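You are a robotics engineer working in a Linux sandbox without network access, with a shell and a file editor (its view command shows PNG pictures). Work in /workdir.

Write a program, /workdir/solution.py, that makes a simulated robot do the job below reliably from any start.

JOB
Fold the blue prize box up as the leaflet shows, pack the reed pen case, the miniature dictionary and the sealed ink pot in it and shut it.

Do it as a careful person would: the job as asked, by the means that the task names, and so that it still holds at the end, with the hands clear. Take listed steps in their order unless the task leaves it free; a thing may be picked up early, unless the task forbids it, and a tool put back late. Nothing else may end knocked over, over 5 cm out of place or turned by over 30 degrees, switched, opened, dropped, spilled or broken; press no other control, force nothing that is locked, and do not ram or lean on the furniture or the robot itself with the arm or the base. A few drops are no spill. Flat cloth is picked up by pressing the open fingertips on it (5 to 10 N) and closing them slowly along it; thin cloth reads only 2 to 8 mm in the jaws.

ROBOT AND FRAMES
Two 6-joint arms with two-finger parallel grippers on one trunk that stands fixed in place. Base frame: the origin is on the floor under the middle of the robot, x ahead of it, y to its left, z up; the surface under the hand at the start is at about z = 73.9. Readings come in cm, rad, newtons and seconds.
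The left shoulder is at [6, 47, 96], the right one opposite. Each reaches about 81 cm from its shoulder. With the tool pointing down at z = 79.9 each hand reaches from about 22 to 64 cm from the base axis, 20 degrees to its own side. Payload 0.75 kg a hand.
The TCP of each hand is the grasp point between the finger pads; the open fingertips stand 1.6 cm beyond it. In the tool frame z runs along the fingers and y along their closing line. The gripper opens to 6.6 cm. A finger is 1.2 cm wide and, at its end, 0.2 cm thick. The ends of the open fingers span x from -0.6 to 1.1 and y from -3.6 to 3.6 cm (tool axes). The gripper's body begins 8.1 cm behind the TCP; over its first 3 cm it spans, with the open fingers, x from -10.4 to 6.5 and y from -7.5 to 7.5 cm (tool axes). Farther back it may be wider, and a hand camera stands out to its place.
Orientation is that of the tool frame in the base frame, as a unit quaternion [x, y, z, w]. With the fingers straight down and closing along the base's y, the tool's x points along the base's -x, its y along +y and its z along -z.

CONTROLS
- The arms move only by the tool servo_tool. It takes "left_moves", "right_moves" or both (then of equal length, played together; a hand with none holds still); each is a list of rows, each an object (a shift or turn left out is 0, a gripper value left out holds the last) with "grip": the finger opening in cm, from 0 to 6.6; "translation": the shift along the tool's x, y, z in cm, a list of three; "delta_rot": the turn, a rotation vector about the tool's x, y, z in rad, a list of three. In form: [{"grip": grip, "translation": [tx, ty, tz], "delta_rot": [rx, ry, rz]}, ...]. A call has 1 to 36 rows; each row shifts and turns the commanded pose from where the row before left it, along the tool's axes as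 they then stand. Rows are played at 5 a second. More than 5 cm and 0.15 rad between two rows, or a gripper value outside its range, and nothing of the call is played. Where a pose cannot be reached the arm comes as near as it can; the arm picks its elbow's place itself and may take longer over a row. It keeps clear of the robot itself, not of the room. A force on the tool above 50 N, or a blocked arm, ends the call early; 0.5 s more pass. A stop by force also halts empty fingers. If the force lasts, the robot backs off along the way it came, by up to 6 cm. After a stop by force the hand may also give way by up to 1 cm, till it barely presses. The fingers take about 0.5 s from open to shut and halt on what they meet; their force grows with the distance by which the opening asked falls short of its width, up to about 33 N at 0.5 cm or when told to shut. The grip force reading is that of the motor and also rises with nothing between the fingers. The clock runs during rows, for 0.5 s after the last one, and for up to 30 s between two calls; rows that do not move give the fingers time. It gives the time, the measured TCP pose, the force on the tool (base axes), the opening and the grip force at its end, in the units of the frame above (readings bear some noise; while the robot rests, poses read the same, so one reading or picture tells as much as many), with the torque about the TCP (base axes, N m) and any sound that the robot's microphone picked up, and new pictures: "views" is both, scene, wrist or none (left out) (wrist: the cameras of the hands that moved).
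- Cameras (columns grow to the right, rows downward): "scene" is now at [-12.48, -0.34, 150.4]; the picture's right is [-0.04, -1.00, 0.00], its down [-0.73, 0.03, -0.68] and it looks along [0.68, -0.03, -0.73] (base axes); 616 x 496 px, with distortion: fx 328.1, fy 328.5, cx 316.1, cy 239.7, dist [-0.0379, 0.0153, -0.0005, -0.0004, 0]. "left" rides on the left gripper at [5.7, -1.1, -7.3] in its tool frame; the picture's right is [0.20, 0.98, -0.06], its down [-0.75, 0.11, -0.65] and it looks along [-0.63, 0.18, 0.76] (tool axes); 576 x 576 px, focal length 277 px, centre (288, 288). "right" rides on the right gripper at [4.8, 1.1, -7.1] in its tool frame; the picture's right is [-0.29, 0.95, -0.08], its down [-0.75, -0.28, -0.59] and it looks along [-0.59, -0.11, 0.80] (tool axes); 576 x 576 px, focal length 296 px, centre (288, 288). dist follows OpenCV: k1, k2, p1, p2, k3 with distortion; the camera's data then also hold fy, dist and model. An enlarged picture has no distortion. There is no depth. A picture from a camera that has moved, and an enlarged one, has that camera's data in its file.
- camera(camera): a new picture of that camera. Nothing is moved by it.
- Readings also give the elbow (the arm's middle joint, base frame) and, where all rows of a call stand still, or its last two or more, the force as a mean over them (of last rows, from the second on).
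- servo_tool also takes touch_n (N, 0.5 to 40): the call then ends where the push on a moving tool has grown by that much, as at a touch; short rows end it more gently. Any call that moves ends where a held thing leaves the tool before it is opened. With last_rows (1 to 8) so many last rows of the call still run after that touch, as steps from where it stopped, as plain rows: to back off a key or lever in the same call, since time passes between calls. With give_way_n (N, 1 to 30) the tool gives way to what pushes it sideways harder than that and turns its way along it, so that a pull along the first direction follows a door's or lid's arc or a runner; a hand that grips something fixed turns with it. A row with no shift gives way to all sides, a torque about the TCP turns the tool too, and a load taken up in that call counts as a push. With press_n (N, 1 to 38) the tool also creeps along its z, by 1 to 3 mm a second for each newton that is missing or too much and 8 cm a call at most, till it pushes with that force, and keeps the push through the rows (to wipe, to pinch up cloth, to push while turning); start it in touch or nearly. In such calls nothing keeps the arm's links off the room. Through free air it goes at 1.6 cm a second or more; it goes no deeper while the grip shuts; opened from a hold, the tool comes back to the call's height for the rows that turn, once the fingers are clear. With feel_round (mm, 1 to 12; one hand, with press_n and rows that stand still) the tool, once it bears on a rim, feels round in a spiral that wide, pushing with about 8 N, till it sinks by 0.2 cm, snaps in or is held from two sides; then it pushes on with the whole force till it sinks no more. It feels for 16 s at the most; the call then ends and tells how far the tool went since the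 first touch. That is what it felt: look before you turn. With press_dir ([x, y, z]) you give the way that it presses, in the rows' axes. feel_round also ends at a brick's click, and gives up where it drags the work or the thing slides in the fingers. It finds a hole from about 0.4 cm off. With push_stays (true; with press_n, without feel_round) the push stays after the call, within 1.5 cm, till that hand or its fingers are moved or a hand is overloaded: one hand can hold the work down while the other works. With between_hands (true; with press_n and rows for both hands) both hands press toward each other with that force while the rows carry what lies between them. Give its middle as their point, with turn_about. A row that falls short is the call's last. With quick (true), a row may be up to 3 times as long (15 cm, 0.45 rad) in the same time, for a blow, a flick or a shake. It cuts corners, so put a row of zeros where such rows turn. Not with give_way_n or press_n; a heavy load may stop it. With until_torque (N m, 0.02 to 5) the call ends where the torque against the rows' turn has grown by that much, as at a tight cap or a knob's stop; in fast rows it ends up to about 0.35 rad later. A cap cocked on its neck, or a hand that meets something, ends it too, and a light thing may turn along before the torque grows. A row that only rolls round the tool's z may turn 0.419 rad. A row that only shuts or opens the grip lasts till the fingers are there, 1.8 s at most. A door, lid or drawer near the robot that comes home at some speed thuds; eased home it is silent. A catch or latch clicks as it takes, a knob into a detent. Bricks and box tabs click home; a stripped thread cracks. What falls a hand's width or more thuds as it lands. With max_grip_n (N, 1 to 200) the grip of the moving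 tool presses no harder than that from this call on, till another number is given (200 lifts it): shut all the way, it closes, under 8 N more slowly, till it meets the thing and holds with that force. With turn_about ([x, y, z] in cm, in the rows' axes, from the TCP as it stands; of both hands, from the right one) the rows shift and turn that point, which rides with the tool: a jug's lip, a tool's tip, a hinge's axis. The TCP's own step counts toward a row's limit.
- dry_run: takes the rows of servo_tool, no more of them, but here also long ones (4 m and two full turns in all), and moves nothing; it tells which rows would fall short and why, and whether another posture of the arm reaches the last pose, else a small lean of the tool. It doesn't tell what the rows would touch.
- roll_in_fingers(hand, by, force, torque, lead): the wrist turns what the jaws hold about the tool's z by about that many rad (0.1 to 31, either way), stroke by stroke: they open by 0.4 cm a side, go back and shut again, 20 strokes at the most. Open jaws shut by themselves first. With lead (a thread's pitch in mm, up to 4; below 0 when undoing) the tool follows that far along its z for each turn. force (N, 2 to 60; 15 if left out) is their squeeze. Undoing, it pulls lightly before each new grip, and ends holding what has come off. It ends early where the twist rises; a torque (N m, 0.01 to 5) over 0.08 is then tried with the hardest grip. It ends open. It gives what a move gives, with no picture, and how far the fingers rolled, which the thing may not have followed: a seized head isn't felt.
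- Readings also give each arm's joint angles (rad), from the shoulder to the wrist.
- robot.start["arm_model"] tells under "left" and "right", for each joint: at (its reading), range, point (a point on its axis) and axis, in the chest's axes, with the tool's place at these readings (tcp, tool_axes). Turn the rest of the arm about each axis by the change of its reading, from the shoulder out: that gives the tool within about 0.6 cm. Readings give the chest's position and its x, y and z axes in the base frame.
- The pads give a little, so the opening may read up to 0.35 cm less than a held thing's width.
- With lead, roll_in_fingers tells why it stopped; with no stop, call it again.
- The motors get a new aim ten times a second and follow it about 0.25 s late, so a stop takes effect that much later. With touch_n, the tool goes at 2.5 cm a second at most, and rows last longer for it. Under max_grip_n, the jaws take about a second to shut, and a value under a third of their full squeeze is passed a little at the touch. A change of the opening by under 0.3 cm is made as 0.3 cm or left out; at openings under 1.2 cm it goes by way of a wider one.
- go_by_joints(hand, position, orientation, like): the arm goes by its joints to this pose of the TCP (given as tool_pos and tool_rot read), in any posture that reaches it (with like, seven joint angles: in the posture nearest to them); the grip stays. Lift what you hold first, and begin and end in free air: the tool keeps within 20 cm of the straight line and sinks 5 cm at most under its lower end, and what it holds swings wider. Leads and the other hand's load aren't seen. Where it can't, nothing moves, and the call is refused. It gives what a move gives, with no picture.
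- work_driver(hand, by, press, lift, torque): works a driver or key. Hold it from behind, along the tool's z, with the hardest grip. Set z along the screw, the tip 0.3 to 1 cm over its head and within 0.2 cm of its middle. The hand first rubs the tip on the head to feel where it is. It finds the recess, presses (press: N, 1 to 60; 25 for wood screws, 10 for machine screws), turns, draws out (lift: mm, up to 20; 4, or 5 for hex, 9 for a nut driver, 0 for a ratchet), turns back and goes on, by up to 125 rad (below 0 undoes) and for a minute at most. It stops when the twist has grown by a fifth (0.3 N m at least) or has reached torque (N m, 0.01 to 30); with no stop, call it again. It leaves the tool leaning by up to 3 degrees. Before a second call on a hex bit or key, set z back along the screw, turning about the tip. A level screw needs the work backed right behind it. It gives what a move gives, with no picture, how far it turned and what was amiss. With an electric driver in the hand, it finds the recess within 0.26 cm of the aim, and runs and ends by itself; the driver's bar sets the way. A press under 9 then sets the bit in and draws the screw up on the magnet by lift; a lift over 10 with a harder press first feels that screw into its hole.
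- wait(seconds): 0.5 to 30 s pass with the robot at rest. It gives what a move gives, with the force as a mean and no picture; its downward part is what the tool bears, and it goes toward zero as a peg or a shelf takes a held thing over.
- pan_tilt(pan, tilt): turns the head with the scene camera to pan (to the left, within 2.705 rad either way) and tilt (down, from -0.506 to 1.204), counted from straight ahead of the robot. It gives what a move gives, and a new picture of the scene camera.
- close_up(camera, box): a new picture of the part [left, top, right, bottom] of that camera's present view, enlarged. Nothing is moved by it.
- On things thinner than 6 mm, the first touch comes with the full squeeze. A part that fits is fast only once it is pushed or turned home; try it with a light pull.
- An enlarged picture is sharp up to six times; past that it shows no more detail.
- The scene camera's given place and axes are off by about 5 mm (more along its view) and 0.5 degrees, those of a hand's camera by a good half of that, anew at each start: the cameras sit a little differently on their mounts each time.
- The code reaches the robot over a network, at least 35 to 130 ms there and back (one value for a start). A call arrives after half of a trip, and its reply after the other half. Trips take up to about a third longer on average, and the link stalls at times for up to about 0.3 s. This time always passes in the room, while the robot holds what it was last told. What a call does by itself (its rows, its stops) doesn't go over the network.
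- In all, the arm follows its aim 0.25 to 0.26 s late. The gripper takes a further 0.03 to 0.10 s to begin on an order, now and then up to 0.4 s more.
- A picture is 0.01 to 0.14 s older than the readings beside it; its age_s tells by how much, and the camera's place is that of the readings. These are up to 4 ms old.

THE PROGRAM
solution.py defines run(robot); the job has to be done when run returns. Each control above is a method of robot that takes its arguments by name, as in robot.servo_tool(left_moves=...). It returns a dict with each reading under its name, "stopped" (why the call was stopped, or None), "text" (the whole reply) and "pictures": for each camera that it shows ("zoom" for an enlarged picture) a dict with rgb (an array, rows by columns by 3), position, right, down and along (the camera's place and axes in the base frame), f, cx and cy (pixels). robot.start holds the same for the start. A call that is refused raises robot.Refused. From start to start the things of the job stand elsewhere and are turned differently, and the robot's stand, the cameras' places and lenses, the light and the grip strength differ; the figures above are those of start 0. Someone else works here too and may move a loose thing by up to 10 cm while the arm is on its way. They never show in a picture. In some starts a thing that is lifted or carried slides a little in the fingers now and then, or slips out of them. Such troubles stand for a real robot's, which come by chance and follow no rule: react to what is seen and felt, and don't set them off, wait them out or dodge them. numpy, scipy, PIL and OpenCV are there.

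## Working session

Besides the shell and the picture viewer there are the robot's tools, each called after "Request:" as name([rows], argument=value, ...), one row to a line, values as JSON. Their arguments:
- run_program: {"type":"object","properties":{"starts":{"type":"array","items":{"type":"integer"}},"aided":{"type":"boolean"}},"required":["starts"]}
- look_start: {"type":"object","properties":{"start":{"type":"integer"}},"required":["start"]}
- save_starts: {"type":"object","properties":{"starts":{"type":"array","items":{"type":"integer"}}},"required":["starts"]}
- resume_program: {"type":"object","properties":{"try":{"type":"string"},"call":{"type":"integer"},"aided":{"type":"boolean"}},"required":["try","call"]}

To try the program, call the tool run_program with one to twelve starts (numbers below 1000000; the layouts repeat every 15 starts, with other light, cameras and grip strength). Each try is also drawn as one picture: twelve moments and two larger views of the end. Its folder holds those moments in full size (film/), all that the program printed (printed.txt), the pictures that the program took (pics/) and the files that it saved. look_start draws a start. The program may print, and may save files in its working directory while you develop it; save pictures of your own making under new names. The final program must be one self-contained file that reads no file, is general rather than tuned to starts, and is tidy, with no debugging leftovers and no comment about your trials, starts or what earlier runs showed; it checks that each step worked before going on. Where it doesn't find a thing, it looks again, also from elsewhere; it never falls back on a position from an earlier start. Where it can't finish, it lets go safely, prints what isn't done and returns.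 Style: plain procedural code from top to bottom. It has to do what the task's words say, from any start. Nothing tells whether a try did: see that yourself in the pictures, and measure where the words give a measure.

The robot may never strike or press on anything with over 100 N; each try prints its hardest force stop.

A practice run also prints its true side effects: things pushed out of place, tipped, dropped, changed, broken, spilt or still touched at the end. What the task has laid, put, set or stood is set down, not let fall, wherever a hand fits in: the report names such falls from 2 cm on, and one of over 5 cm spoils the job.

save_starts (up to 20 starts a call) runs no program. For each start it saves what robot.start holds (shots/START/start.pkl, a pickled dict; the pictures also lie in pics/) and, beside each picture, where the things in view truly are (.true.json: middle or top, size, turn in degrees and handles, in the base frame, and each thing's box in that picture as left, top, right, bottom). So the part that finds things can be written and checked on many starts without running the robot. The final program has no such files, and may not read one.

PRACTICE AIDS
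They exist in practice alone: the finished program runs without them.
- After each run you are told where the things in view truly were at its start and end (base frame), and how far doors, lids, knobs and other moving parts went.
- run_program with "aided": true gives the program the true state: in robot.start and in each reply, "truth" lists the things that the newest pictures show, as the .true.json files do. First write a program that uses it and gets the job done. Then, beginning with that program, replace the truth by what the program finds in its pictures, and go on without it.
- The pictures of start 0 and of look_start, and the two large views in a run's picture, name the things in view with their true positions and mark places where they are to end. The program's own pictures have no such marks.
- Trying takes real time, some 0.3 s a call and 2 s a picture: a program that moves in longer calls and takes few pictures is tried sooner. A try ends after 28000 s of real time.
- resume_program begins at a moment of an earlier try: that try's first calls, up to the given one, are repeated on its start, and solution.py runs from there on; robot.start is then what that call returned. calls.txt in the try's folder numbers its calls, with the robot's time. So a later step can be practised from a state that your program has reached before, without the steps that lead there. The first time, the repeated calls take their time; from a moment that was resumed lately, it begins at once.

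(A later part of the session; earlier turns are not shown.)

```bash
cd /workdir/dev && cat ctl.py hands.py
```

```text
from see import *
# ---------------------------------------------------------------- moving

S = {}
ARM = {}
RESTS = ((29, 42, 100, 0), (38, 36, 108, -20), (26, 24, 104, -40))


def begin(robot):
    S.update(robot=robot, reply=robot.start, scene=np.eye(4), card={}, angles=dict.fromkeys(HINGES, 0), things={}, moved={}, extra={}, clicks=0)
    S['box'] = pose(None, 74 * Z)
    for h in SIDE:
        T = read_tool(robot.start, h)
        ARM[h] = dict(errors=np.zeros(10), command=T, goal=T @ TIP, q=joints(robot.start, h), way=np.zeros(6, int),
                      trim=np.zeros(6), grip=robot.start[h + '_width'], views=[], run=np.zeros(6), push=np.zeros(3), load=None, post=None,
                      lag=np.radians([[0] * 6, [0.17, 0.5, 0.6, 0.17, 0.1, 0.2], [-0.17, -1.3, -0.2, -0.17, -0.3, -0.2]]),
                      mount=inv(T) @ cam_pose(robot.start['pictures'][h]))


def tip_of(h):
    return true_tool(S['reply'], h, ARM[h]['errors']) @ TIP


def width_of(h):
    return S['reply'][h + '_width']


def lag_scale(h, q):
    return np.array([1, np.clip(chain(h, q)[3][1] / 6.5, 0.3, 1.4), 1, 1, 1, 1])


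def reachable(h, tip, margin=0.):
    """The same pose, drawn toward the shoulder as far as the arm needs."""
    inward = unit((shoulder(h) - apply(tip, [-0.3, 0, -21.75])) * [1, 1, 0])
    return pose(None, inward * max(0, margin - spare(h, tip))) @ tip


def key(tip, grip=None, push=(0, 0, 0)):
    """A waypoint: the fingertips' pose, the opening, and the force they are to exert there."""
    return tip, grip, np.array(push, float)


def as_key(point):
    return point if isinstance(point, tuple) else key(point)


def command_for(h, goal, grip, push):
    """The command for a true pose of the fingertips; it leads each joint by what its friction holds back."""
    arm = ARM[h]
    q = ik(h, reachable(h, goal) @ inv(TIP), arm['q'] + arm['errors'][:6])
    _, axes, points, _ = chain(h, q)
    q += np.cross(axes, goal[:3, 3] - points) @ push / 100 / STIFFNESS - joint_errors(h, q, arm['errors'])
    way = np.where(abs(q - arm['q']) > 3e-4, np.sign(q - arm['q']), arm['way']).astype(int)
    arm['trim'] *= (way == arm['way']) * np.exp(-abs(q - arm['q']) / 0.1)
    arm['run'] = np.where(way == arm['way'], arm['run'], 0) + abs(q - arm['q'])
    arm.update(q=q, way=way, goal=goal, grip=grip, push=push, post=None)
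    lead = arm['lag'][way, range(6)] * lag_scale(h, q) + arm['trim']
    return fk(h, np.clip(q + lead, LOW + 0.005, HIGH - 0.005)), grip


def between(A, B, t):
    return pose(A[:3, :3] @ rotm(t * rotv(A[:3, :3].T @ B[:3, :3])), A[:3, 3] + t * (B[:3, 3] - A[:3, 3]))


def shares(spans, step, turn):
    count = max(max(1, np.ceil(np.linalg.norm(d[:3]) / step), np.ceil(np.linalg.norm(d[3:]) / turn)) for d in spans)
    return np.arange(1, count + 1) / count


def row_to(h, T, grip):
    step = inv(ARM[h]['command']) @ T
    ARM[h]['command'] = T
    return {'translation': step[:3, 3].tolist(), 'delta_rot': rotv(step[:3, :3]).tolist(), 'grip': float(grip)}


def send(commands, **options):
    """Plays commands; card that gives way between the jaws reads as a lost hold, which is no reason to stop."""
    moments = list(zip(*commands.values()))
    while moments:
        rows, played = {h: [] for h in commands}, []
        for i, moment in enumerate(moments):
            parts = shares([gap(T, ARM[h]['command']) for h, (T, _) in zip(rows, moment)], 4.9, 0.147)
            if len(played) + len(parts) > 36:
                break
            played += [i + (t == 1) for t in parts]
            for h, (T, grip) in zip(rows, moment):
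                start = ARM[h]['command']
                rows[h] += [row_to(h, between(start, T, t), grip) for t in parts]
        S['reply'] = reply = S['robot'].servo_tool(**{h + '_moves': r for h, r in rows.items()}, **options)
        S['clicks'] += reply['text'].count('click')
        done = played[-1]
        if reply['stopped'] or 'out of reach' in reply['text']:
            lost = 'held thing' in reply['text']
            harmless = lost and all(ARM[h]['load'] is None for h in rows)
            for h in SIDE:
                ARM[h].update(command=read_tool(reply, h), load=None if lost else ARM[h]['load'])
                if h not in rows or not harmless:
                    ARM[h].update(goal=tip_of(h), q=joints(reply, h), way=np.zeros(6, int), trim=np.zeros(6), push=np.zeros(3), post=None)
            if not harmless:
                raise RuntimeError(reply['stopped'] or 'a pose is out of reach')
            row = re.search(r'row (\d+)', reply['text'])
            done = max(1, played[min(int(row[1]), len(played)) - 1] - 1) if row else done
        moments = moments[done:]


def move(paths, step=2.5, turn=0.11, within=None, **options):
    """Moves fingertips through poses or waypoints, both hands in time with each other."""
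    rows = {h: [] for h in paths}
    for i in range(max(map(len, paths.values()))):
        legs = {h: as_key(path[min(i, len(path) - 1)]) for h, path in paths.items()}
        parts = shares([gap(leg[0], ARM[h]['goal']) for h, leg in legs.items()], step, turn)
        for h, (goal, grip, push) in legs.items():
            start, before, grip = ARM[h]['goal'], ARM[h]['push'], ARM[h]['grip'] if grip is None else grip
            rows[h] += [command_for(h, between(start, goal, t), grip, before + t * (push - before)) for t in parts]
    send(rows, **options)
    if within:
        settle(list(paths), within)


def settle(hands, within):
    """In free air: learns the joints' lag and works the rest of the error off."""
    for attempt in range(4):
        rows = {}
        for h in hands:
            arm = ARM[h]
            error = arm['q'] - joints(S['reply'], h)
            if attempt == 0:
                learn = 0.35 * np.clip(error, -0.01, 0.01) * (arm['run'] > 0.03)
                arm['lag'][arm['way'], range(6)] += learn / lag_scale(h, arm['q'])
                arm['trim'] -= learn
            if np.linalg.norm(gap(arm['goal'], tip_of(h))[:3]) > within:
                off = abs(error) * [50, 50, 35, 15, 20, 4] > 0.4 * within
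                way = np.where(off, np.sign(error), arm['way']).astype(int)
                arm['trim'] = np.clip(np.where(way == arm['way'], arm['trim'] + 0.9 * error * off, 0), -0.015, 0.015)
                arm['way'] = way
                rows[h] = [command_for(h, arm['goal'], arm['grip'], arm['push'])]
        if not rows:
            break
        send(rows)


def insist(h, limit, within=0.15):
    """Against a load: pushes harder, up to a limit, till the fingertips are where they should be."""
    arm = ARM[h]
    for _ in range(3):
        error = gap(arm['goal'], tip_of(h))[:3]
        if np.linalg.norm(error) < within or np.linalg.norm(arm['push']) > limit - 0.1:
            break
        _, axes, points, _ = chain(h, arm['q'])
        J = np.cross(axes, arm['goal'][:3, 3] - points)
        push = arm['push'] + np.linalg.solve(J.T / STIFFNESS @ J / 100, error)
        move({h: [key(arm['goal'], push=push * min(1, limit / np.linalg.norm(push)))]})


def wait(seconds):
    S['reply'] = S['robot'].wait(seconds=seconds)


def raised(tip, height):
    return pose(tip[:3, :3], [*tip[:2, 3], max(tip[2, 3], S['box'][2, 3] + height)])


def leaned(h, tip, axis=None, margin=1.8):
    """The pose turned about the fingertips, as little as brings the wrist within easy reach."""
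    inward = np.cross(Z, unit((shoulder(h) - tip[:3, 3]) * [1, 1, 0]))
    axis = inward if axis is None else axis * (axis @ inward)
    for a in np.radians(np.arange(0, 32, 0.5)):
        turned = pose(rotm(a * axis) @ tip[:3, :3], tip[:3, 3])
        if spare(h, turned) >= margin:
            break
    return turned


def clear_height():
    return max(8, corners(np.eye(4), S['angles'])[:, 2].max() + 3)


def travel(goals, height=None, within=0.25):
    """Takes any push off, then goes up, across and down to waypoints."""
    paths, height = {}, height or clear_height()
    for h, (goal, grip, _) in goals.items():
        here, push = ARM[h]['goal'], ARM[h]['push']
        ease = [key(here, push=k * push) for k in (0.6, 0.3, 0, 0)] + [pose(None, Z) @ here] if push.any() else []
        a, b = (ik(h, reachable(h, raised(tip, height)) @ inv(TIP)) for tip in (here, goal))
        way = [raised(fk(h, a + t * (b - a)) @ TIP, height) for t in np.linspace(0, 1, 5)]
        paths[h] = ease + way[:1] + [key(tip, grip) for tip in way[1:] + [goal]]
    move(paths, step=3, turn=0.14, within=within)


def rest(hands=SIDE, place=RESTS[0]):
    x, y, z, heading = place
    goals = {h: key(pose(aim(heading * SIDE[h], 0), [x, y * SIDE[h], z]), 6.6) for h in hands if ARM[h]['post'] != place}
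    if goals:
        travel(goals, within=9)
    for h in hands:
        ARM[h]['post'] = place


from things import *
# ---------------------------------------------------------------- working at the box

OTHER = {'left': 'right', 'right': 'left'}


class GiveUp(Exception):
    pass


def persist(step, *args):
    """Repeats a step till it tells that it has worked."""
    what = ' '.join([step.__name__, *(a for a in args if isinstance(a, str))]).replace('_', ' ')
    troubled = False
    for _ in range(5):
        try:
            if troubled:
                let_go()
                inspect()
            troubled = False
            if step(*args):
                return
        except (RuntimeError, S['robot'].Refused) as trouble:
            print(f'{what}: {trouble}')
            troubled = True
    raise GiveUp(what)


def let_go():
    """Takes all force off, puts back what a hand still carries, and draws the hands away."""
    for h, arm in ARM.items():
        origin, arm['load'] = arm['load'], None
        if origin is not None and width_of(h) > 1.5:
            travel({h: key(origin)}, within=9)
        if arm['post'] not in ('aside', *RESTS):
            here, width = tip_of(h), min(width_of(h) + 1.5, 6.6)
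            move({h: [here] + [key(here, width)] * 3 + [here @ pose(None, -5 * Z)]}, step=1, max_grip_n=200)
    rest()


def boxed(point):
    """A waypoint of the box's frame in the base frame."""
    tip, grip, push = as_key(point)
    return key(S['box'] @ tip, grip, S['box'][:3, :3] @ push)


def work(paths, step=2.5, **options):
    move({h: [boxed(point) for point in path] for h, path in paths.items()}, step, **options)


def reach(points, height=None, within=0.25):
    """Takes hands to waypoints at the box; unless the other hand holds it, sees that it is still there."""
    height = height or clear_height()
    if any(ARM[h]['push'].any() for h in SIDE if h not in points):
        return travel({h: boxed(point) for h, point in points.items()}, height, within)
    travel({h: key(raised(boxed(point)[0], height), point[1]) for h, point in points.items()}, height, 9)
    if look() < 3:
        work({h: [point] for h, point in points.items()}, within=within)
        if look() < 0.5:
            return
    raise RuntimeError('the box has moved')


def aside(*hands):
    goals = {h: boxed(pose(aim(-90 * SIDE[h], 15, 180), (-3, 4 + 24 * SIDE[h], 11))) for h in hands
             if ARM[h]['post'] not in ('aside', RESTS[0])}
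    if goals:
        travel(goals, within=9)
    for h in goals:
        ARM[h]['post'] = 'aside'


def expect(**creases):
    """Notes the creases about to move, with the least, the likely and the largest angle that each may then have."""
    S['angles'].update({name: likely for name, (_, likely, _) in creases.items()})
    S['moved'] = {name: (low, high) for name, (low, _, high) in creases.items()}


def inspect(*hands):
    """Takes these hands out of the view and measures the creases that have moved."""
    aside(*hands)
    look(**S['moved'])
    S['moved'] = {}
    return S['angles']


def hold(h, v, R):
    """Pins the card down with the closed fingertips."""
    if ARM[h]['post'] != v:
        inspect(OTHER[h])
        reach({h: key(pose(R, (0, v, 1.5)), 0)}, within=0.4)
        work({h: [pose(R, (0, v, 0.6)), key(pose(R, (0, v, 0.35)), push=-22 * Z)]}, 0.3)
        look()
        ARM[h]['post'] = v
```

```bash
cd /workdir/dev && cat fold.py steps.py
```

```text
from pack import *
# ---------------------------------------------------------------- folding

UPRIGHT = aim(0, 0, 0)
SIDE_WALL = dict(hand='right', length=4.32, start=(-4, aim(90, 0, 0), 32), hold=(4.8, aim(-80, 28, 180)),
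                 push=(-3.2, aim(90, 18, 180), 16), bend=151, want=86, least=76)
WING = dict(hand='left', length=3.5, start=(19, aim(-90, 0, 0), 30), hold=(11.4, aim(90, 29, 90)),
            push=(19.5, aim(-90, 18, 180), 12), bend=157, want=91, least=85)
WALLS = dict(far=SIDE_WALL, near=SIDE_WALL, far_wing=WING, near_wing=WING,
             flap=dict(WING, start=(0, UPRIGHT, 30), push=(0, aim(-90, 15, -90), 12), bend=99, want=59, least=48),
             inner=dict(hand='right', length=4.12, start=(0, UPRIGHT, 42)))


def on_table(place):
    return pose(None, (*place, S['box'][2, 3]))


def slide_blank():
    """Slides the blank under two fingertips to where both arms reach it well."""
    def tips(B, z, force=0):
        return {h: key(inv(S['box']) @ leaned(h, B @ pose(aim(-90 * s, 18, -90 * s), (0, 8 + 9.5 * s, z))), 0, -force * Z)
                for h, s in SIDE.items()}

    target = on_table(WORK)
    if apart(S['box'], target) > 2.5:
        reach(tips(S['box'], 1.5), within=0.4)
        B = S['box']
        keys = [tips(B, 0.6), tips(B, 0.35, 5)] + [tips(between(B, target, t), 0.35, 5) for t in np.linspace(0.2, 1, 5)]
        work({h: [k[h] for k in keys + [tips(target, 0.35), tips(target, 2)]] for h in SIDE}, 0.6)
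        S['box'] = target
        inspect(*SIDE)
    return apart(S['box'], target) <= 2.5


def crease_frame(name, along=0):
    """On a flat crease: x toward the panel's free edge, z up."""
    _, point, axis, _ = PANELS[name]
    axis = np.array([*axis, 0.])
    return pose(np.stack([np.cross(Z, axis), -axis, Z], 1), np.array([*point, 0.]) + along * abs(axis))


def pad(C, R, x, z, width):
    """The pose that has the tip of the outer finger's pad at x, z of a crease's frame; with the width negative, the inner's."""
    return pose(R, apply(C, [x, 0, z]) - np.sign(R[:, 1] @ C[:3, 0]) * R[:, 1] * width / 2)


def tilted(C, tilt, R=UPRIGHT):
    return rotm(np.radians(tilt) * C[:3, 1]) @ R


def outer_spot(name, v, **angles):
    """Where a spot on a panel's outer face goes, as x, z in the frame of the front or back crease."""
    p = apply(frames(angles)[name], [0, v, -HALF])
    return p[1] * np.sign(v) - 6.65, p[2]


def start_fold(name):
    """One fingertip presses on the card behind the crease, the other squeezes the edge, and the hand rolls."""
    if S['angles'][name] > 12:
        return True
    h, (along, plumb, roll), x = WALLS[name]['hand'], WALLS[name]['start'], WALLS[name]['length'] - 6.1

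    def at(tilt, x, z, width):
        C = crease_frame(name, along)
        return pad(C, tilted(C, tilt, plumb @ ry(np.radians(lean))), x, z + 0.45 * abs(sin(lean)), -width)

    aside(OTHER[h])
    persist(slide_blank)
    for lean in sorted(range(-25, 26), key=abs):
        if min(spare(h, S['box'] @ at(tilt, x, 0, 6)) for tilt in (4.5, -roll)) > 1.8:
            break
    reach({h: key(at(4.5, x, 1.4, 6.6), 6.6)}, within=0.15)
    expect(**{name: (0, 19, 38)})
    work({h: [at(4.5, x, 0.7, 6.6), key(at(4.5, x, 0.45, 6.6), push=-Z)] + [key(at(4.5, x + 0.3, 0.35, 5.6), 5.6, -Z)] * 3
          + [key(at(4.5 - 1.5 * k, x + 0.3, 0.25, 5.6), push=-24 * k * Z) for k in (0.25, 0.5, 0.75, 1)]}, 0.3)
    work({h: [key(at(tilt, x + 0.45, 0.25, 5.3), 3, -24 * Z) for tilt in [3, 3, 3, 2, 1, *np.linspace(0, -roll, 14)]]}, max_grip_n=12)
    move({h: [key(tip_of(h), width_of(h)), key(tip_of(h), 6.6)]}, max_grip_n=200)
    work({h: [at(-roll / 2, x, 4, 6.6)]})
    return inspect(h)[name] > 12


def fold_wall(name):
    """One finger scoops the lifted edge up and bends it well past its angle, since the card springs back."""
    persist(start_fold, name)
    wall = WALLS[name]
    h, length, (along, upright, force) = wall['hand'], wall['length'], wall['push']
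    hold(OTHER[h], *wall['hold'])
    C = crease_frame(name, along)
    R, way = tilted(C, 5, upright), []
    for a in np.linspace(S['angles'][name], wall['bend'] + S['extra'].get(name, 0), 18):
        x, z = (length * cos(a), length * sin(a) - 1.3) if a < 90 else ((length - 1.3) * cos(a), (length - 1.3) * sin(a))
        way.append(pad(C, R, x + HALF * sin(a) - 0.2 * max(cos(a), 0), max(z - HALF * cos(a), 0.4), 6.6))
    reach({h: key(pad(C, R, length + 0.7, 0.4, 6.6), 6.6)})
    expect(**{name: (0, wall['want'], 110)}, **{ear: (-24, -10, 0) for ear in HINGES if PANELS[ear][0] == name})
    work({h: way}, 0.6, max_grip_n=200)
    insist(h, force)
    wait(7)
    work({h: way[:6:-2]})
    angle = inspect(h)[name]
    if angle > wall['want'] - 25:
        S['extra'][name] = min(S['extra'].get(name, 0) + (wall['want'] - angle) / 0.6, 18)
    return angle > wall['least']


def fold_ear(name):
    """Breaks the crease by the ear's low corner, then pinches the ear toward the side, which the other finger backs."""
    wall, h = PANELS[name][0], 'right' if name.endswith('fe') else 'left'
    side, end = (1 if wall == 'far' else -1), SIDE[h]

    def at(u, v, z, width, force=0):
        return key(pose(aim(-90 * end, 25 + 7 * end, 180), (side * (u - width / 2), end * (6.33 + v), z)), width, -end * force * Y)

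    hold(OTHER[h], *(SIDE_WALL['hold'] if h == 'right' else (-10, aim(80, 18, 180))))
    first = S['angles'][name]
    reach({h: at(11.2, 4, 1, 4.4) if first < 45 else at(10, 5, 1.5, 4.3)})
    expect(**{name: (-20, 86, 120), wall: (66, S['angles'][wall], 100)})
    if first < 45:
        work({h: [at(8.9 - 3.8 * sin(a), 4 * cos(a) + 0.5 * sin(a), 1.1, 3.8, 3 * sin(a)) for a in range(0, 111, 10)]}, 0.7)
        work({h: [at(5.3, 3, 1.4, 4.3), at(6.5, 5, 1.5, 4.3), at(10, 5, 1.5, 4.3)]}, 1.2)
    way = [at(10, 2.6, 1.5, 4.3), at(10, 0, 1.8, 5, 3)]
    for a in np.linspace(100, 140, 9):
        outer = np.interp(a, [100, 130], [9.9, 9.05])
        way.append(at(outer, 3.6 * cos(a), 0.015 * a + 0.4, outer - 8.65 + 3.6 * sin(a), 4))
    work({h: way}, 0.5)
    wait(7)
    work({h: way[::-1]}, 0.8)
    return inspect(h)[name] > 70


def raise_front():
    """Scoops the front wall up by its inner half and holds it upright."""
    persist(start_fold, 'inner')
    hold('left', 2.2, aim(-90, 40, -90))
    C = crease_frame('front')
    R = tilted(C, 45)
    way = [pad(C, R, 8.3, 0.65, 6.6)]
    for a in np.linspace(2, 92, 16):
        width, spot = np.interp(a, [30, 80], [6.6, 3]), outer_spot('inner', -14.64, front=a, top=4 + 0.15 * a, inner=22 + 0.2 * a)
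        way.append(key(pad(C, R, *spot, width), width, 3 * C[:3, :3] @ [-sin(1.5 * a), 0, cos(1.5 * a)]))
    reach({'right': key(pad(C, R, 10, 0.7, 6.6), 6.6)}, within=0.15)
    expect(front=(0, 52, 80), top=(8, 10, 12), inner=(0, 25, 60))
    work({'right': way}, 0.6)
    wait(7)
    work({'right': way[:6:-2]})
    return inspect('right')['front'] > 38


def roll_front():
    """Rolls the inner wall over the ears, pinches the double wall and rocks it till the tabs click into the floor."""
    hold('left', 2.2, aim(-90, 40, -90))
    C, (front, top, inner) = crease_frame('front'), (S['angles'][name] for name in ('front', 'top', 'inner'))
    first = min(front + top + inner, 170)
    slopes = [first - 27, *(first + (190 - first) * np.array([0, 0.37, 0.77, 1])), 238, 270]
    tables = [front - 14, front, 70, 83, 86, 88, 90], [top - 6, *(top + (42 - top) * np.array([0, 0.31, 0.72, 1])), 54, 70]

    def at(slope):
        front, top = (np.interp(slope, slopes, table) for table in tables)
        x, z = outer_spot('inner', -14.74, front=front, top=top, inner=slope - front - top)
        x += np.interp(slope, [170, 230], [0.3, 0])
        tilt, width = (np.degrees(np.arctan2(z - 1.5, 0.2 - x)), np.hypot(z - 1.5, 0.2 - x)) if slope > 190 else (40, 4.6)
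        push = np.interp(slope, [87, 190], [0, 4]) * C[:3, :3] @ [-0.5 * max(sin(slope), 0), 0, cos(min(slope, 180))]
        return key(pad(C, tilted(C, tilt), x, z, -width), width, push)

    def pinch(tilt, grip):
        return key(pose(tilted(C, tilt), (0, -6.33, z)), grip, -4 * Z)

    reach({'right': at(slopes[0])})
    expect(front=(30, 90, 94), top=(10, 36, 40), inner=(20, 72, 76))
    work({'right': [at(a) for a in np.linspace(slopes[0], 180, 13)[1:]]}, 0.6)
    work({'right': [at(a) for a in range(185, 256, 5)]}, 0.3, max_grip_n=20)
    z = tip_of('right')[2, 3] - S['box'][2, 3]
    work({'right': [pinch(6, 0)] * 5}, max_grip_n=200)
    aside('left')
    rock, clicks = [pinch(a, 0) for a in range(5, -10, -1)], S['clicks']
    work({'right': rock})
    for _ in range(6):
        work({'right': [pinch(-9, 1.4)] * 3 + [pinch(6, 1.4)] * 2 + [pinch(6, 0)] * 4 + rock})
        if S['clicks'] > clicks:
            break
    work({'right': [pinch(0, 6.6)] * 4})
    if inspect('right')['front'] < 80:
        return False
    S['angles'].update(dict.fromkeys(('front', 'top', 'inner', 'far', 'near', 'far_fe', 'near_fe'), 90))
    return True


def wall_grip(grip, B=np.eye(4), force=0, z=2.8):
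    return key(B @ pose(UPRIGHT, (0, -6.32, z)), grip, -force * Z)


def take_box_to(place):
    """Grips the front wall and slides the box by it."""
    reach({'right': wall_grip(3.5)})
    work({'right': [wall_grip(0.5)] * 5 + [wall_grip(0.5, inv(S['box']) @ on_table(place))] * 2}, 0.8, turn=0.04, max_grip_n=20)
    S['box'] = on_table(place)


def let_wall_go():
    work({'right': [wall_grip(0.5)] * 3 + [wall_grip(3.5)] * 3 + [wall_grip(3.5, z=7)]}, max_grip_n=200)


def slide_box(place):
    look()
    if apart(S['box'], on_table(place)) > 2.5:
        take_box_to(place)
        let_wall_go()
        inspect('right')
    return apart(S['box'], on_table(place)) <= 2.5


def raise_back():
    """Tips the box by its front wall, so that a finger gets under the lid, and holds the back wall upright."""
    inspect(*SIDE)
    take_box_to(PACK)
    edge = pose(None, (0, -6.8, -HALF))
    work({'right': [wall_grip(0.5, edge @ pose(rotm(0.16 * X)) @ inv(edge))]}, 0.8, turn=0.03)
    C = crease_frame('back')
    R = tilted(C, 45)
    travel({'left': boxed(key(pad(C, R, 21, 4, 6.6), 6.6))}, 11)
    expect(back=(0, 46, 80))
    work({'left': [pad(C, R, 18, 1, 6.6), pad(C, R, 14.6, 0.9, 6.6)]}, 0.8)
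    work({'right': [wall_grip(0.5, force=5)]}, turn=0.03)
    way = [pad(C, R, *outer_spot('lid', 20.95, back=a, lid=4 + 0.1 * a), 6.6) for a in np.linspace(8, 90, 14)]
    work({'left': way}, 1)
    wait(7)
    work({'left': way[:4:-1]})
    let_wall_go()
    work({'left': [way[5] @ pose(None, -7 * Z)]})
    return inspect(*SIDE)['back'] > 30


def lower_lid():
    """The right hand holds the box by a side, while the left pushes the lid over till its wings are inside."""
    C, back, lid = crease_frame('back'), S['angles']['back'], S['angles']['lid']

    def side_grip(grip, out=0, force=0):
        return key(pose(aim(90, 35, 0), (-8.7, -3, 3)) @ pose(None, -out * Z), grip, -force * Z)

    def at(back, lid, force=0):
        width, tilt = np.interp(back + lid, [60, 118], [2, 6.3]), np.interp(back + lid, [66, 116], [58, 40])
        return key(pad(C, tilted(C, tilt), *outer_spot('lid', 16.45, back=back, lid=lid), -width - 0.3), width, -force * Z)

    way = [at(a, max(lid, np.interp(a, [38, 70, 80, 88], [0, 10, 16, 26]))) for a in np.linspace(back - 8, 88, 7)]
    reach({'right': side_grip(2.5), 'left': key(pose(None, 9 * Y) @ way[0][0], way[0][1])})
    expect(back=(30, 55, 94), lid=(0, 35, 96))
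    work({'right': [side_grip(0)] * 4 + [side_grip(0, 0, 8)]}, max_grip_n=15)
    work({'left': way + [at(90, max(lid, 36)), at(90, max(lid, 44))]}, 0.6)
    work({'right': [side_grip(0)] * 3 + [side_grip(2.5)] * 3 + [side_grip(2.5, 10)]}, max_grip_n=200)
    work({'left': [at(90, 55, 2), at(90, 61, 2)]}, 0.4)


def tuck_flap():
    """The left hand's rear finger backs the box, while the right fingertips bend the flap and lead it in behind the front wall."""
    C, R = crease_frame('back'), aim(90, 48, 90)

    def backing(tilt, force):
        return key(pad(C, tilted(C, tilt), 0.2, 3.1, 6.3), 6.3, -force * Y)

    def at(lid, flap, force=0, out=0):
        x, z = outer_spot('flap', 25.7, back=90, lid=lid, flap=flap)
        return key(pose(R, apply(C, [x - 0.15, 0, z])) @ pose(None, -out * Z), 0, force * Y)

    aside('right')
    S['angles'].update(back=90, lid=59)
    look(lid=(44, 70), far_wing=(0, 100), near_wing=(0, 100))
    lid, flap = S['angles']['lid'], S['angles']['flap']
    expect(back=(30, 88, 94), lid=(20, 92, 96))
    reach({'right': at(lid, flap, out=2.5)}, 11, within=0.15)
    work({'right': [at(lid, flap), at(lid + 2, flap + 10, 1)]}, 0.3)
    work({'left': [backing(40, 1), backing(50, 1)]}, 0.3)
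    work({'right': [at(lid + 3, a, f) for a, f in ((80, 3), (100, 4), (115, 5))], 'left': [backing(50, f) for f in (3, 4, 5)]}, 0.2)
    for h in SIDE:
        insist(h, 12)
    work({'right': [(at(a, 115)[0], 0, inv(S['box'])[:3, :3] @ ARM['right']['push']) for a in np.linspace(lid + 3, 78, 6)]}, 0.3)
    if gap(tip_of('right'), ARM['right']['goal'])[2] > 0.7:
        raise RuntimeError('the flap has not gone in')
    work({'left': [backing(25, 4)]}, 0.3)
    work({'right': [at(78, 100, 1, 0.3), at(78, 100, 0, 2)], 'left': [backing(24, 1), backing(23, 0)]}, 0.3)


def press_lid():
    def at(v, z):
        return key(pose(aim(90, 48, 90), (0, v, z)), 0)

    travel({'right': boxed(at(-4.3, 7.6))}, 9, within=0.2)
    work({'right': [at(-4.4, 4.5)]}, 0.2)
    insist('right', 6)
    wait(8)
    move({'left': [pose(None, S['box'][:3, 1]) @ ARM['left']['goal']]})
    aside('left')
    work({'right': [at(-4.4, 6)]}, 0.3)
    work({'right': [at(-12, 13)]})


def shut_lid():
    inspect(*SIDE)
    persist(slide_box, PACK)
    if S['angles']['back'] + S['angles']['lid'] < 162:
        lower_lid()
        tuck_flap()
    expect(back=(30, 88, 94), lid=(20, 92, 96), flap=(-20, 87, 100), far_wing=(-10, 88, 100), near_wing=(-10, 88, 100))
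    press_lid()
    rest()
    wait(3)
    angles = inspect()
    return angles['back'] + angles['lid'] > 176 and min(angles[name] for name in ('back', 'flap', 'far_wing', 'near_wing')) > 60


from fold import *
# ---------------------------------------------------------------- the job

def set_up():
    persist(find_blank)
    persist(calibrate)
    persist(find_things, *SIZES)
    for name in SIZES:
        persist(make_room, name)
    persist(slide_blank)
    persist(calibrate)


def fold_sides():
    for name in ('far', 'near'):
        persist(start_fold, name)
    for name in ('near', 'far'):
        persist(fold_wall, name)
    for name in ('near_fe', 'far_fe', 'near_be', 'far_be'):
        persist(fold_ear, name)


def fold_front():
    persist(raise_front)
    persist(roll_front)


def fold_lid():
    for step in (start_fold, fold_wall):
        for name in ('far_wing', 'near_wing', 'flap'):
            persist(step, name)
    persist(raise_back)


def pack_things():
    for name in SIZES:
        persist(pack, name)


def shut_box():
    persist(shut_lid)


STAGES = [set_up, fold_sides, fold_front, fold_lid, pack_things, shut_box]


def run(robot):
    begin(robot)
    for i, stage in enumerate(STAGES):
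        try:
            stage()
        except GiveUp as step:
            print(f'Could not {step}. Not done:', ', '.join(s.__name__.replace('_', ' ') for s in STAGES[i:]))
            try:
                let_go()
            except (RuntimeError, robot.Refused) as trouble:
                print(f'The hands could not be drawn away: {trouble}')
            return
    print('The box is folded, packed and shut.')
```

```bash
cd /workdir/dev && cat calib.py things.py
```

```text
from ctl import *
# ---------------------------------------------------------------- finding the blank, and the hands' true places

def scene_picture(points, margin=6):
    """An enlarged picture of the scene camera that holds these points."""
    uv = project(S['lens'], apply(inv(S['scene'] @ cam_pose(S['lens'])), points))
    middle, half = (uv.min(0) + uv.max(0)) / 2, np.maximum(np.ptp(uv, axis=0) / 2 + margin, [45, 36])
    box = np.clip(np.r_[middle - half, middle + half], 0, [616, 496] * 2)
    pic = S['robot'].close_up(camera='scene', box=[int(v) for v in box])['pictures']['zoom']
    pic['pose'] = S['scene'] @ cam_pose(pic)
    return prepare(pic, S['card'].get('scene'))


def hand_picture(h):
    pic = S['robot'].camera(camera=h)['pictures'][h]
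    pic['pose'] = tip_of(h) @ inv(TIP) @ ARM[h]['mount']
    return prepare(pic, S['card'].get(h))


def arm_solids(h, tool=None, width=None):
    """Rough solids round the fingers, the gripper's body, both its cameras and the arm."""
    tool = tip_of(h) @ inv(TIP) if tool is None else tool
    parts = finger_solids(width_of(h) if width is None else width)
    for x0, x1, y0, y1, z0, z1 in HAND_BLOCKS:
        parts.append(hull(ring(x0, x1, y0, y1, z0) + ring(x0, x1, y0, y1, z1)))
    parts = [placed(p, tool) for p in parts]
    points = chain(h, ik(h, tool))[2]
    for a, b, r in ((points[4], points[2], 4), (points[2], points[1], 6)):
        R = rotm(unit(np.cross(Z, b - a)) * np.arccos(unit(b - a)[2]))
        parts.append(placed(hull(ring(-r, r, -r, r, -3) + ring(-r, r, -r, r, np.linalg.norm(b - a))), pose(R, a)))
    return parts


HAND_BLOCKS = ((-2.9, 3.3, -3.4, 3.4, -4.5, -8.1), (-3.3, 3.3, -7.6, 7.6, -8, -11), (3, 7.5, -3.2, 3.2, -6.4, -9.6),
               (-13.5, -3, -3.2, 3.2, -8.5, -14.5), (-3.3, 3.3, -3.3, 3.3, -11, -22))


def hiding(pic, own=None):
    view = inv(pic['pose'])
    return [placed(p, view) for h in SIDE for p in arm_solids(h)[:2 if h == own else None]]


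def top_view(pic, image, z, xs, ys):
    P = np.stack([*np.meshgrid(xs, ys, indexing='ij'), np.full((len(xs), len(ys)), z)], -1)
    uv = project(pic, apply(inv(pic['pose']), P))
    return sample(image, uv), in_view(pic, uv, 0)


def level(T, z):
    return pose(rz(np.radians(yaw_of(T))), [*T[:2, 3], z])


def apart(A, B):
    """How far two poses on the table differ, counting a turn at 12 cm from the middle."""
    return np.linalg.norm(gap(A, B) * [1, 1, 0, 0, 0, 12])


def search_blank(z):
    """Where on the table the flat blank's outline covers the most blue."""
    xs, ys = np.arange(10, 80, 0.4), np.arange(-60, 55, 0.4)
    pic = scene_picture([[x, y, z] for x in (22, 72) for y in (-50, 45)])
    blue, seen = top_view(pic, pic['blue'], z, xs, ys)
    blue = ((blue - 0.5) * seen).astype('f4')
    best = (-np.inf, None)
    for yaw in np.radians(np.arange(-180, 180, 3)):
        shape = np.zeros((161, 161), 'u1')
        for name in NAMES:
            cv2.fillPoly(shape, [np.round((np.array(PANELS[name][3]) @ rz(yaw)[:2, :2].T)[:, ::-1] / 0.4 + 80).astype('i4')], 1)
        score = cv2.filter2D(blue, -1, 2. * shape - cv2.dilate(shape, np.ones((13, 13), 'u1')), borderType=cv2.BORDER_CONSTANT)
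        i, j = np.unravel_index(score.argmax(), score.shape)
        if score[i, j] > best[0]:
            best = (score[i, j], pose(rz(yaw), [xs[i], ys[j], z]))
    return best[1]


def find_blank():
    """Finds the flat blank, and levels the scene camera by it."""
    S['reply'] = S['robot'].pan_tilt(pan=0, tilt=0.86)
    S['lens'] = {k: v for k, v in S['reply']['pictures']['scene'].items() if k != 'rgb'}
    for place in RESTS:
        rest(place=place)
        B = search_blank(S['box'][2, 3])
        pic = scene_picture(corners(B, {}))
        fit = fit_box(pic, inv(pic['pose']) @ B, {}, [2, 2, 2, 0.01, 0.01, 0.1], hidden=hiding(pic), reaches=(20, 12, 8, 5, 3, 2, 2))
        if fit['share'] > 0.6:
            B = pic['pose'] @ fit['T']
            S['box'], S['card']['scene'] = level(B, B[2, 3]), pic['card']
            S['scene'] = S['box'] @ inv(B) @ S['scene']
            return True
    return False


def look(**ranges):
    """Finds the box anew, and the angles of the creases named, each within its range. Tells how far the box has moved."""
    before, loose = S['box'], [2, 2, 0.01, 0.001, 0.001, 0.1]
    for margin, turn in ((14, 9), (55, 45), (14, 9), (110, 90), (14, 9)):
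        pic = scene_picture(corners(S['box'], S['angles']), margin)
        hidden, angles = hiding(pic), S['angles']
        B = search_pose(pic, S['box'], angles, hidden, range(-turn, turn + 1, 3))
        fit = fit_box(pic, inv(pic['pose']) @ B, angles, loose, hidden=hidden, reaches=(12, 7, 4, 2))
        for name, (low, high) in ranges.items():
            angles = search_angle(pic, fit['T'], angles, hidden, name, low, high)
        fit = fit_box(pic, fit['T'], angles, loose, list(ranges), hidden, reaches=(8, 5, 3, 2, 2))
        if fit['share'] > 0.45:
            last, S['box'] = S['box'], level(pic['pose'] @ fit['T'], before[2, 3])
            if turn == 9 and apart(last, S['box']) < 4.5:
                S['angles'] = fit['angles']
                return apart(before, S['box'])
    raise RuntimeError('the box is not to be made out')


def view_weight(fit):
    """Square root of a fit's information, with some doubt added about where the camera stood."""
    C = inv(fit['T'])
    lever = np.eye(6)
    lever[:3, 3:] = np.cross(np.eye(3), C[:3, 3])
    doubt = np.linalg.inv(fit['info'] + 1e-3 * np.eye(6)) + lever @ np.diag([0.04] * 3 + [0.0015] * 3) ** 2 @ lever.T
    return np.linalg.cholesky(np.linalg.inv(doubt)).T


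def survey(h):
    """Views of the flat blank from several postures of an arm; they also show where its fingers are."""
    B, s, pics, views = S['box'], SIDE[h], [], []
    for heading, lean, roll, back, height in ((50, 5, 0, 4, 20), (5, 25, 40, 5, 14), (20, 20, -30, 8, 17), (60, 20, -55, 6, 13),
                                              (100, 35, -30, 12, 10), (95, 20, 50, 6, 16)):
        R = aim(-s * heading, lean, s * roll)
        ahead = unit((R @ ARM[h]['mount'][:3, 2]) * [1, 1, 0])
        move({h: [reachable(h, pose(R, apply(B, [0, 4, height]) - back * ahead), 1.5)] * 2}, step=3.5, within=9)
        pic = hand_picture(h)
        fit = fit_box(pic, inv(pic['pose']) @ B, {}, [5] * 3 + [0.1] * 3, hidden=hiding(pic, h), reaches=(60, 40, 25, 15, 8, 5, 3, 2))
        pics.append(pic)
        if fit['count'] > 50 and fit['share'] > 0.5:
            views.append((S['reply'], inv(S['scene']) @ B, fit['T'], view_weight(fit)))
    S['card'][h] = np.median([p['card'] for p in pics])
    ARM[h]['fingers'] = fit_fingers(pics, inv(cam_pose(pic)) @ read_tool(S['reply'], h), width_of(h))
    rest([h])
    return views


def solve_arms():
    """Fits both arms' errors, their cameras' mounts and the scene camera's place to the views taken."""
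    spread = np.r_[np.radians([1.6, 0.8, 1, 4, 2.2, 2, 0.03, 0.2, 0.4, 0.3]), [0.3] * 3, [0.005] * 3]

    def unpack(x):
        shift = S['box'] @ pose(rz(0.03 * x[3]), 1.5 * x[:3]) @ inv(S['box'])
        return shift, {h: x[4 + 16 * i:20 + 16 * i] * spread for i, h in enumerate(SIDE)}

    def misfit(x):
        shift, values = unpack(x)
        out = [x[:14], x[20:30]]
        for h, v in values.items():
            M, info = ARM[h]['fingers']
            out.append(np.linalg.cholesky(info).T @ v[10:])
            for reply, blank, seen, weight in ARM[h]['views']:
                camera = true_tool(reply, h, v[:10]) @ inv(M @ nudge(v[10:]))
                out.append(weight @ gap(inv(camera @ seen) @ shift @ S['scene'] @ blank, np.eye(4)))
        return np.concatenate(out)

    shift, values = unpack(least_squares(misfit, np.zeros(36), loss='soft_l1', f_scale=3, max_nfev=25, ftol=1e-3).x)
    S.update(box=shift @ S['box'], scene=shift @ S['scene'])
    for h, v in values.items():
        arm = ARM[h]
        arm.update(errors=v[:10], mount=inv(arm['fingers'][0] @ nudge(v[10:])), goal=fk(h, arm['q'] + joint_errors(h, arm['q'], v[:10])) @ TIP)


def calibrate():
    rest()
    look()
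    views = {h: survey(h) for h in SIDE}
    if look() > 0.3 or min(map(len, views.values())) < 4:
        return False
    for h in SIDE:
        ARM[h]['views'] += views[h]
    solve_arms()
    return True


from calib import *
# ---------------------------------------------------------------- finding the things
# A thing is a block: its pose has x along its length and the origin in the middle of its underside.

PEN, BOOK, POT = 'reed pen case', 'miniature dictionary', 'sealed ink pot'
SIZES = {PEN: (13.8, 2.8, 2.2), BOOK: (7.9, 5.1, 2.6), POT: (3.55, 3.55, 2.0)}
BLOCK = np.array(ring(-0.5, 0.5, -0.5, 0.5, 0) + ring(-0.5, 0.5, -0.5, 0.5, 1))


def block(thing):
    return apply(thing['pose'], BLOCK * thing['size'])


def distance(a, b):
    return np.linalg.norm(a['pose'][:2, 3] - b['pose'][:2, 3])


def covered(pic, own, height):
    """The pixels behind the arms, or behind card that stands higher than this."""
    uv, view = pixel_grid(pic, 4), inv(pic['pose'])
    ray = rays(pic, uv).reshape(-1, 3)
    depth, panel, _ = cast(box_solids(view @ S['box'], S['angles']), ray)
    high = (panel >= 0) & (apply(pic['pose'], ray * depth[:, None])[:, 2] > height)
    mask = (high | (cast(np.array(hiding(pic, own)), ray)[1] >= 0)).reshape(uv.shape[:2])
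    return cv2.resize(cv2.dilate(mask.astype('u1'), np.ones((3, 3))), pic['rgb'].shape[1::-1]) > 0


def colour_masks(pic, hidden, table=None):
    """Where the picture has each thing's colour, judged against the table's tones."""
    log = np.log(pic['soft'] + 8)
    tones = np.stack([log[..., 0], log[..., 0] - log[..., 1], log[..., 2] - log[..., 1]], -1)
    if table is None:
        x, y, _ = on_level(pic, pixel_grid(pic, 1), S['box'][2, 3]).transpose(2, 0, 1)
        bare = ~hidden & (pic['blue'] < 0.3) & (abs(x - 46) < 17) & (abs(y) < 55)
        table = np.median(tones[bare if bare.any() else ~bare], 0)
    pic['table'] = table
    light, red, blue = (tones - table).transpose(2, 0, 1)
    masks = {PEN: red > 0.35, BOOK: (red < -0.3) & (tones[..., 1] < -0.22) & (tones[..., 2] < -0.05)}
    other = ~masks[PEN] & ~masks[BOOK] & (pic['blue'] < 0.6)
    masks[POT] = other & ((light < -0.85) | (light < -0.3) & (blue - red > 0.4))
    masks['table'] = other & (light > -0.85) & (blue - red < 0.2)
    return {name: mask & ~hidden for name, mask in masks.items()}


def outside(points, polygon):
    """How far each point lies outside the convex hull of a polygon."""
    a = polygon[cv2.convexHull(polygon.astype('f4'), returnPoints=False)[:, 0]]
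    e = unit(np.roll(a, -1, 0) - a)
    return ((points[:, None] - a) * np.c_[e[:, 1], -e[:, 0]]).sum(2).max(1)


def patches(pic, mask, hidden, distance):
    """For each solid patch: its hull, and points of the hull that nothing cuts off."""
    scale = pic['f'] / distance
    thin, wide = (np.ones((max(2, int(scale * cm)),) * 2) for cm in (0.09, 0.4))
    mask = binary_opening(mask, thin).astype('u1')
    _, labels, stats, _ = cv2.connectedComponentsWithStats(cv2.dilate(mask, wide))
    cut = cv2.dilate(hidden.astype('u1'), np.ones((7, 7)), borderValue=1)
    for i in 1 + np.flatnonzero(stats[1:, 4] > 2 * scale ** 2):
        pixels = cv2.findNonZero(mask * (labels == i))
        patch = cv2.convexHull(pixels)[:, 0]
        rim = cv2.findNonZero(cv2.polylines(0 * mask, [patch], True, 1) * (labels == i) * (1 - cut))
        if rim is not None and len(rim) > 20 and len(pixels) > 0.25 * cv2.contourArea(patch):
            yield patch, rim[np.linspace(0, len(rim) - 1, 80).astype(int), 0]


def fit_block(pic, patch, rim, T, size, loose):
    """Fits a block's pose and size (loose: their nine spreads) to a patch's outline."""
    view = inv(pic['pose'])
    unit_px = 0.12 * pic['f'] / (view @ T)[2, 3]

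    def unpack(x):
        return T @ nudge(x * loose), size + (x * loose)[6:]

    def misfit(x):
        N, extent = unpack(x)
        far = outside(np.r_[rim, patch], project(pic, apply(view @ N, BLOCK * extent))) / unit_px
        return np.r_[far[:len(rim)], np.maximum(far[len(rim):], 0), 2 * x]

    result = least_squares(misfit, np.zeros(9), loss='soft_l1', f_scale=2, max_nfev=20, ftol=1e-3)
    return result.cost, *unpack(result.x)


def sightings(pic, name, own=None):
    """What looks like the thing lying on the table or in the box, the best first."""
    size, z = np.array(SIZES[name]), S['box'][2, 3] - HALF
    hidden = covered(pic, own, z + size[2])
    masks, found = colour_masks(pic, hidden), []
    ground = (masks['table'] | hidden | (pic['blue'] > 0.5)).astype('f4')
    for patch, rim in patches(pic, masks[name], hidden, 1.2 * (pic['pose'][2, 3] - z)):
        flat = on_level(pic, patch.astype(float), z + 0.6 * size[2])[:, :2].astype('f4')
        middle, _, turn = cv2.minAreaRect(flat)
        packed = (abs(apply(inv(S['box']), [*middle, z])[:2]) < [8.6, 6.6]).all()
        alone = sample(ground, rim[None] + unit(rim - patch.mean(0)) * np.ptp(patch, axis=0).min() * 0.3).mean()
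        if 24 < middle[0] < 76 and abs(middle[1]) < 60 and 0.3 < cv2.contourArea(flat) / size[0] / size[1] < 3 and (packed or alone > 0.65):
            cost, T, extent = min((fit_block(pic, patch, rim, pose(rz(np.radians(turn + extra)), [*middle, z + 2 * HALF * packed]),
                                             size, np.r_[4, 4, 0.1, 0, 0, 1, size * 0.06]) for extra in (0, 45, 90)), key=lambda fit: fit[0])
            found.append(dict(pose=T, size=extent, cost=cost + 100 * (1 - alone) * (not packed)))
    return sorted(found, key=lambda thing: thing['cost'])


def confirm(name, guesses):
    """Keeps the best sighting that a close picture of one of these places shows."""
    found = []
    for i, guess in enumerate(guesses):
        if all(distance(guess, other) > 5 for other in guesses[:i]):
            found += [t for t in sightings(scene_picture([guess['pose'][:3, 3]]), name) if t['cost'] < 75 and distance(t, guess) < 4]
    if found:
        S['things'][name] = min(found, key=lambda thing: thing['cost'])
    return bool(found)


def side_picture(h):
    return scene_picture([[x, y * SIDE[h], S['box'][2, 3]] for x in (24, 75) for y in (-12, 58)])


def find_things(*names):
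    """Looks for things where they last were, then all over the table, then with the hands elsewhere and their cameras."""
    missing = list(names)
    for place in RESTS:
        rest(place=place)
        missing = [name for name in missing if name not in S['things'] or not confirm(name, [S['things'][name]])]
        if missing:
            pics = [(side_picture(h), None) for h in SIDE] + [(hand_picture(h), h) for h in SIDE if place != RESTS[0]]
            missing = [name for name in missing if not confirm(name, [t for pic, own in pics for t in sightings(pic, name, own)[:3]])]
        if not missing:
            return True
    return False
```

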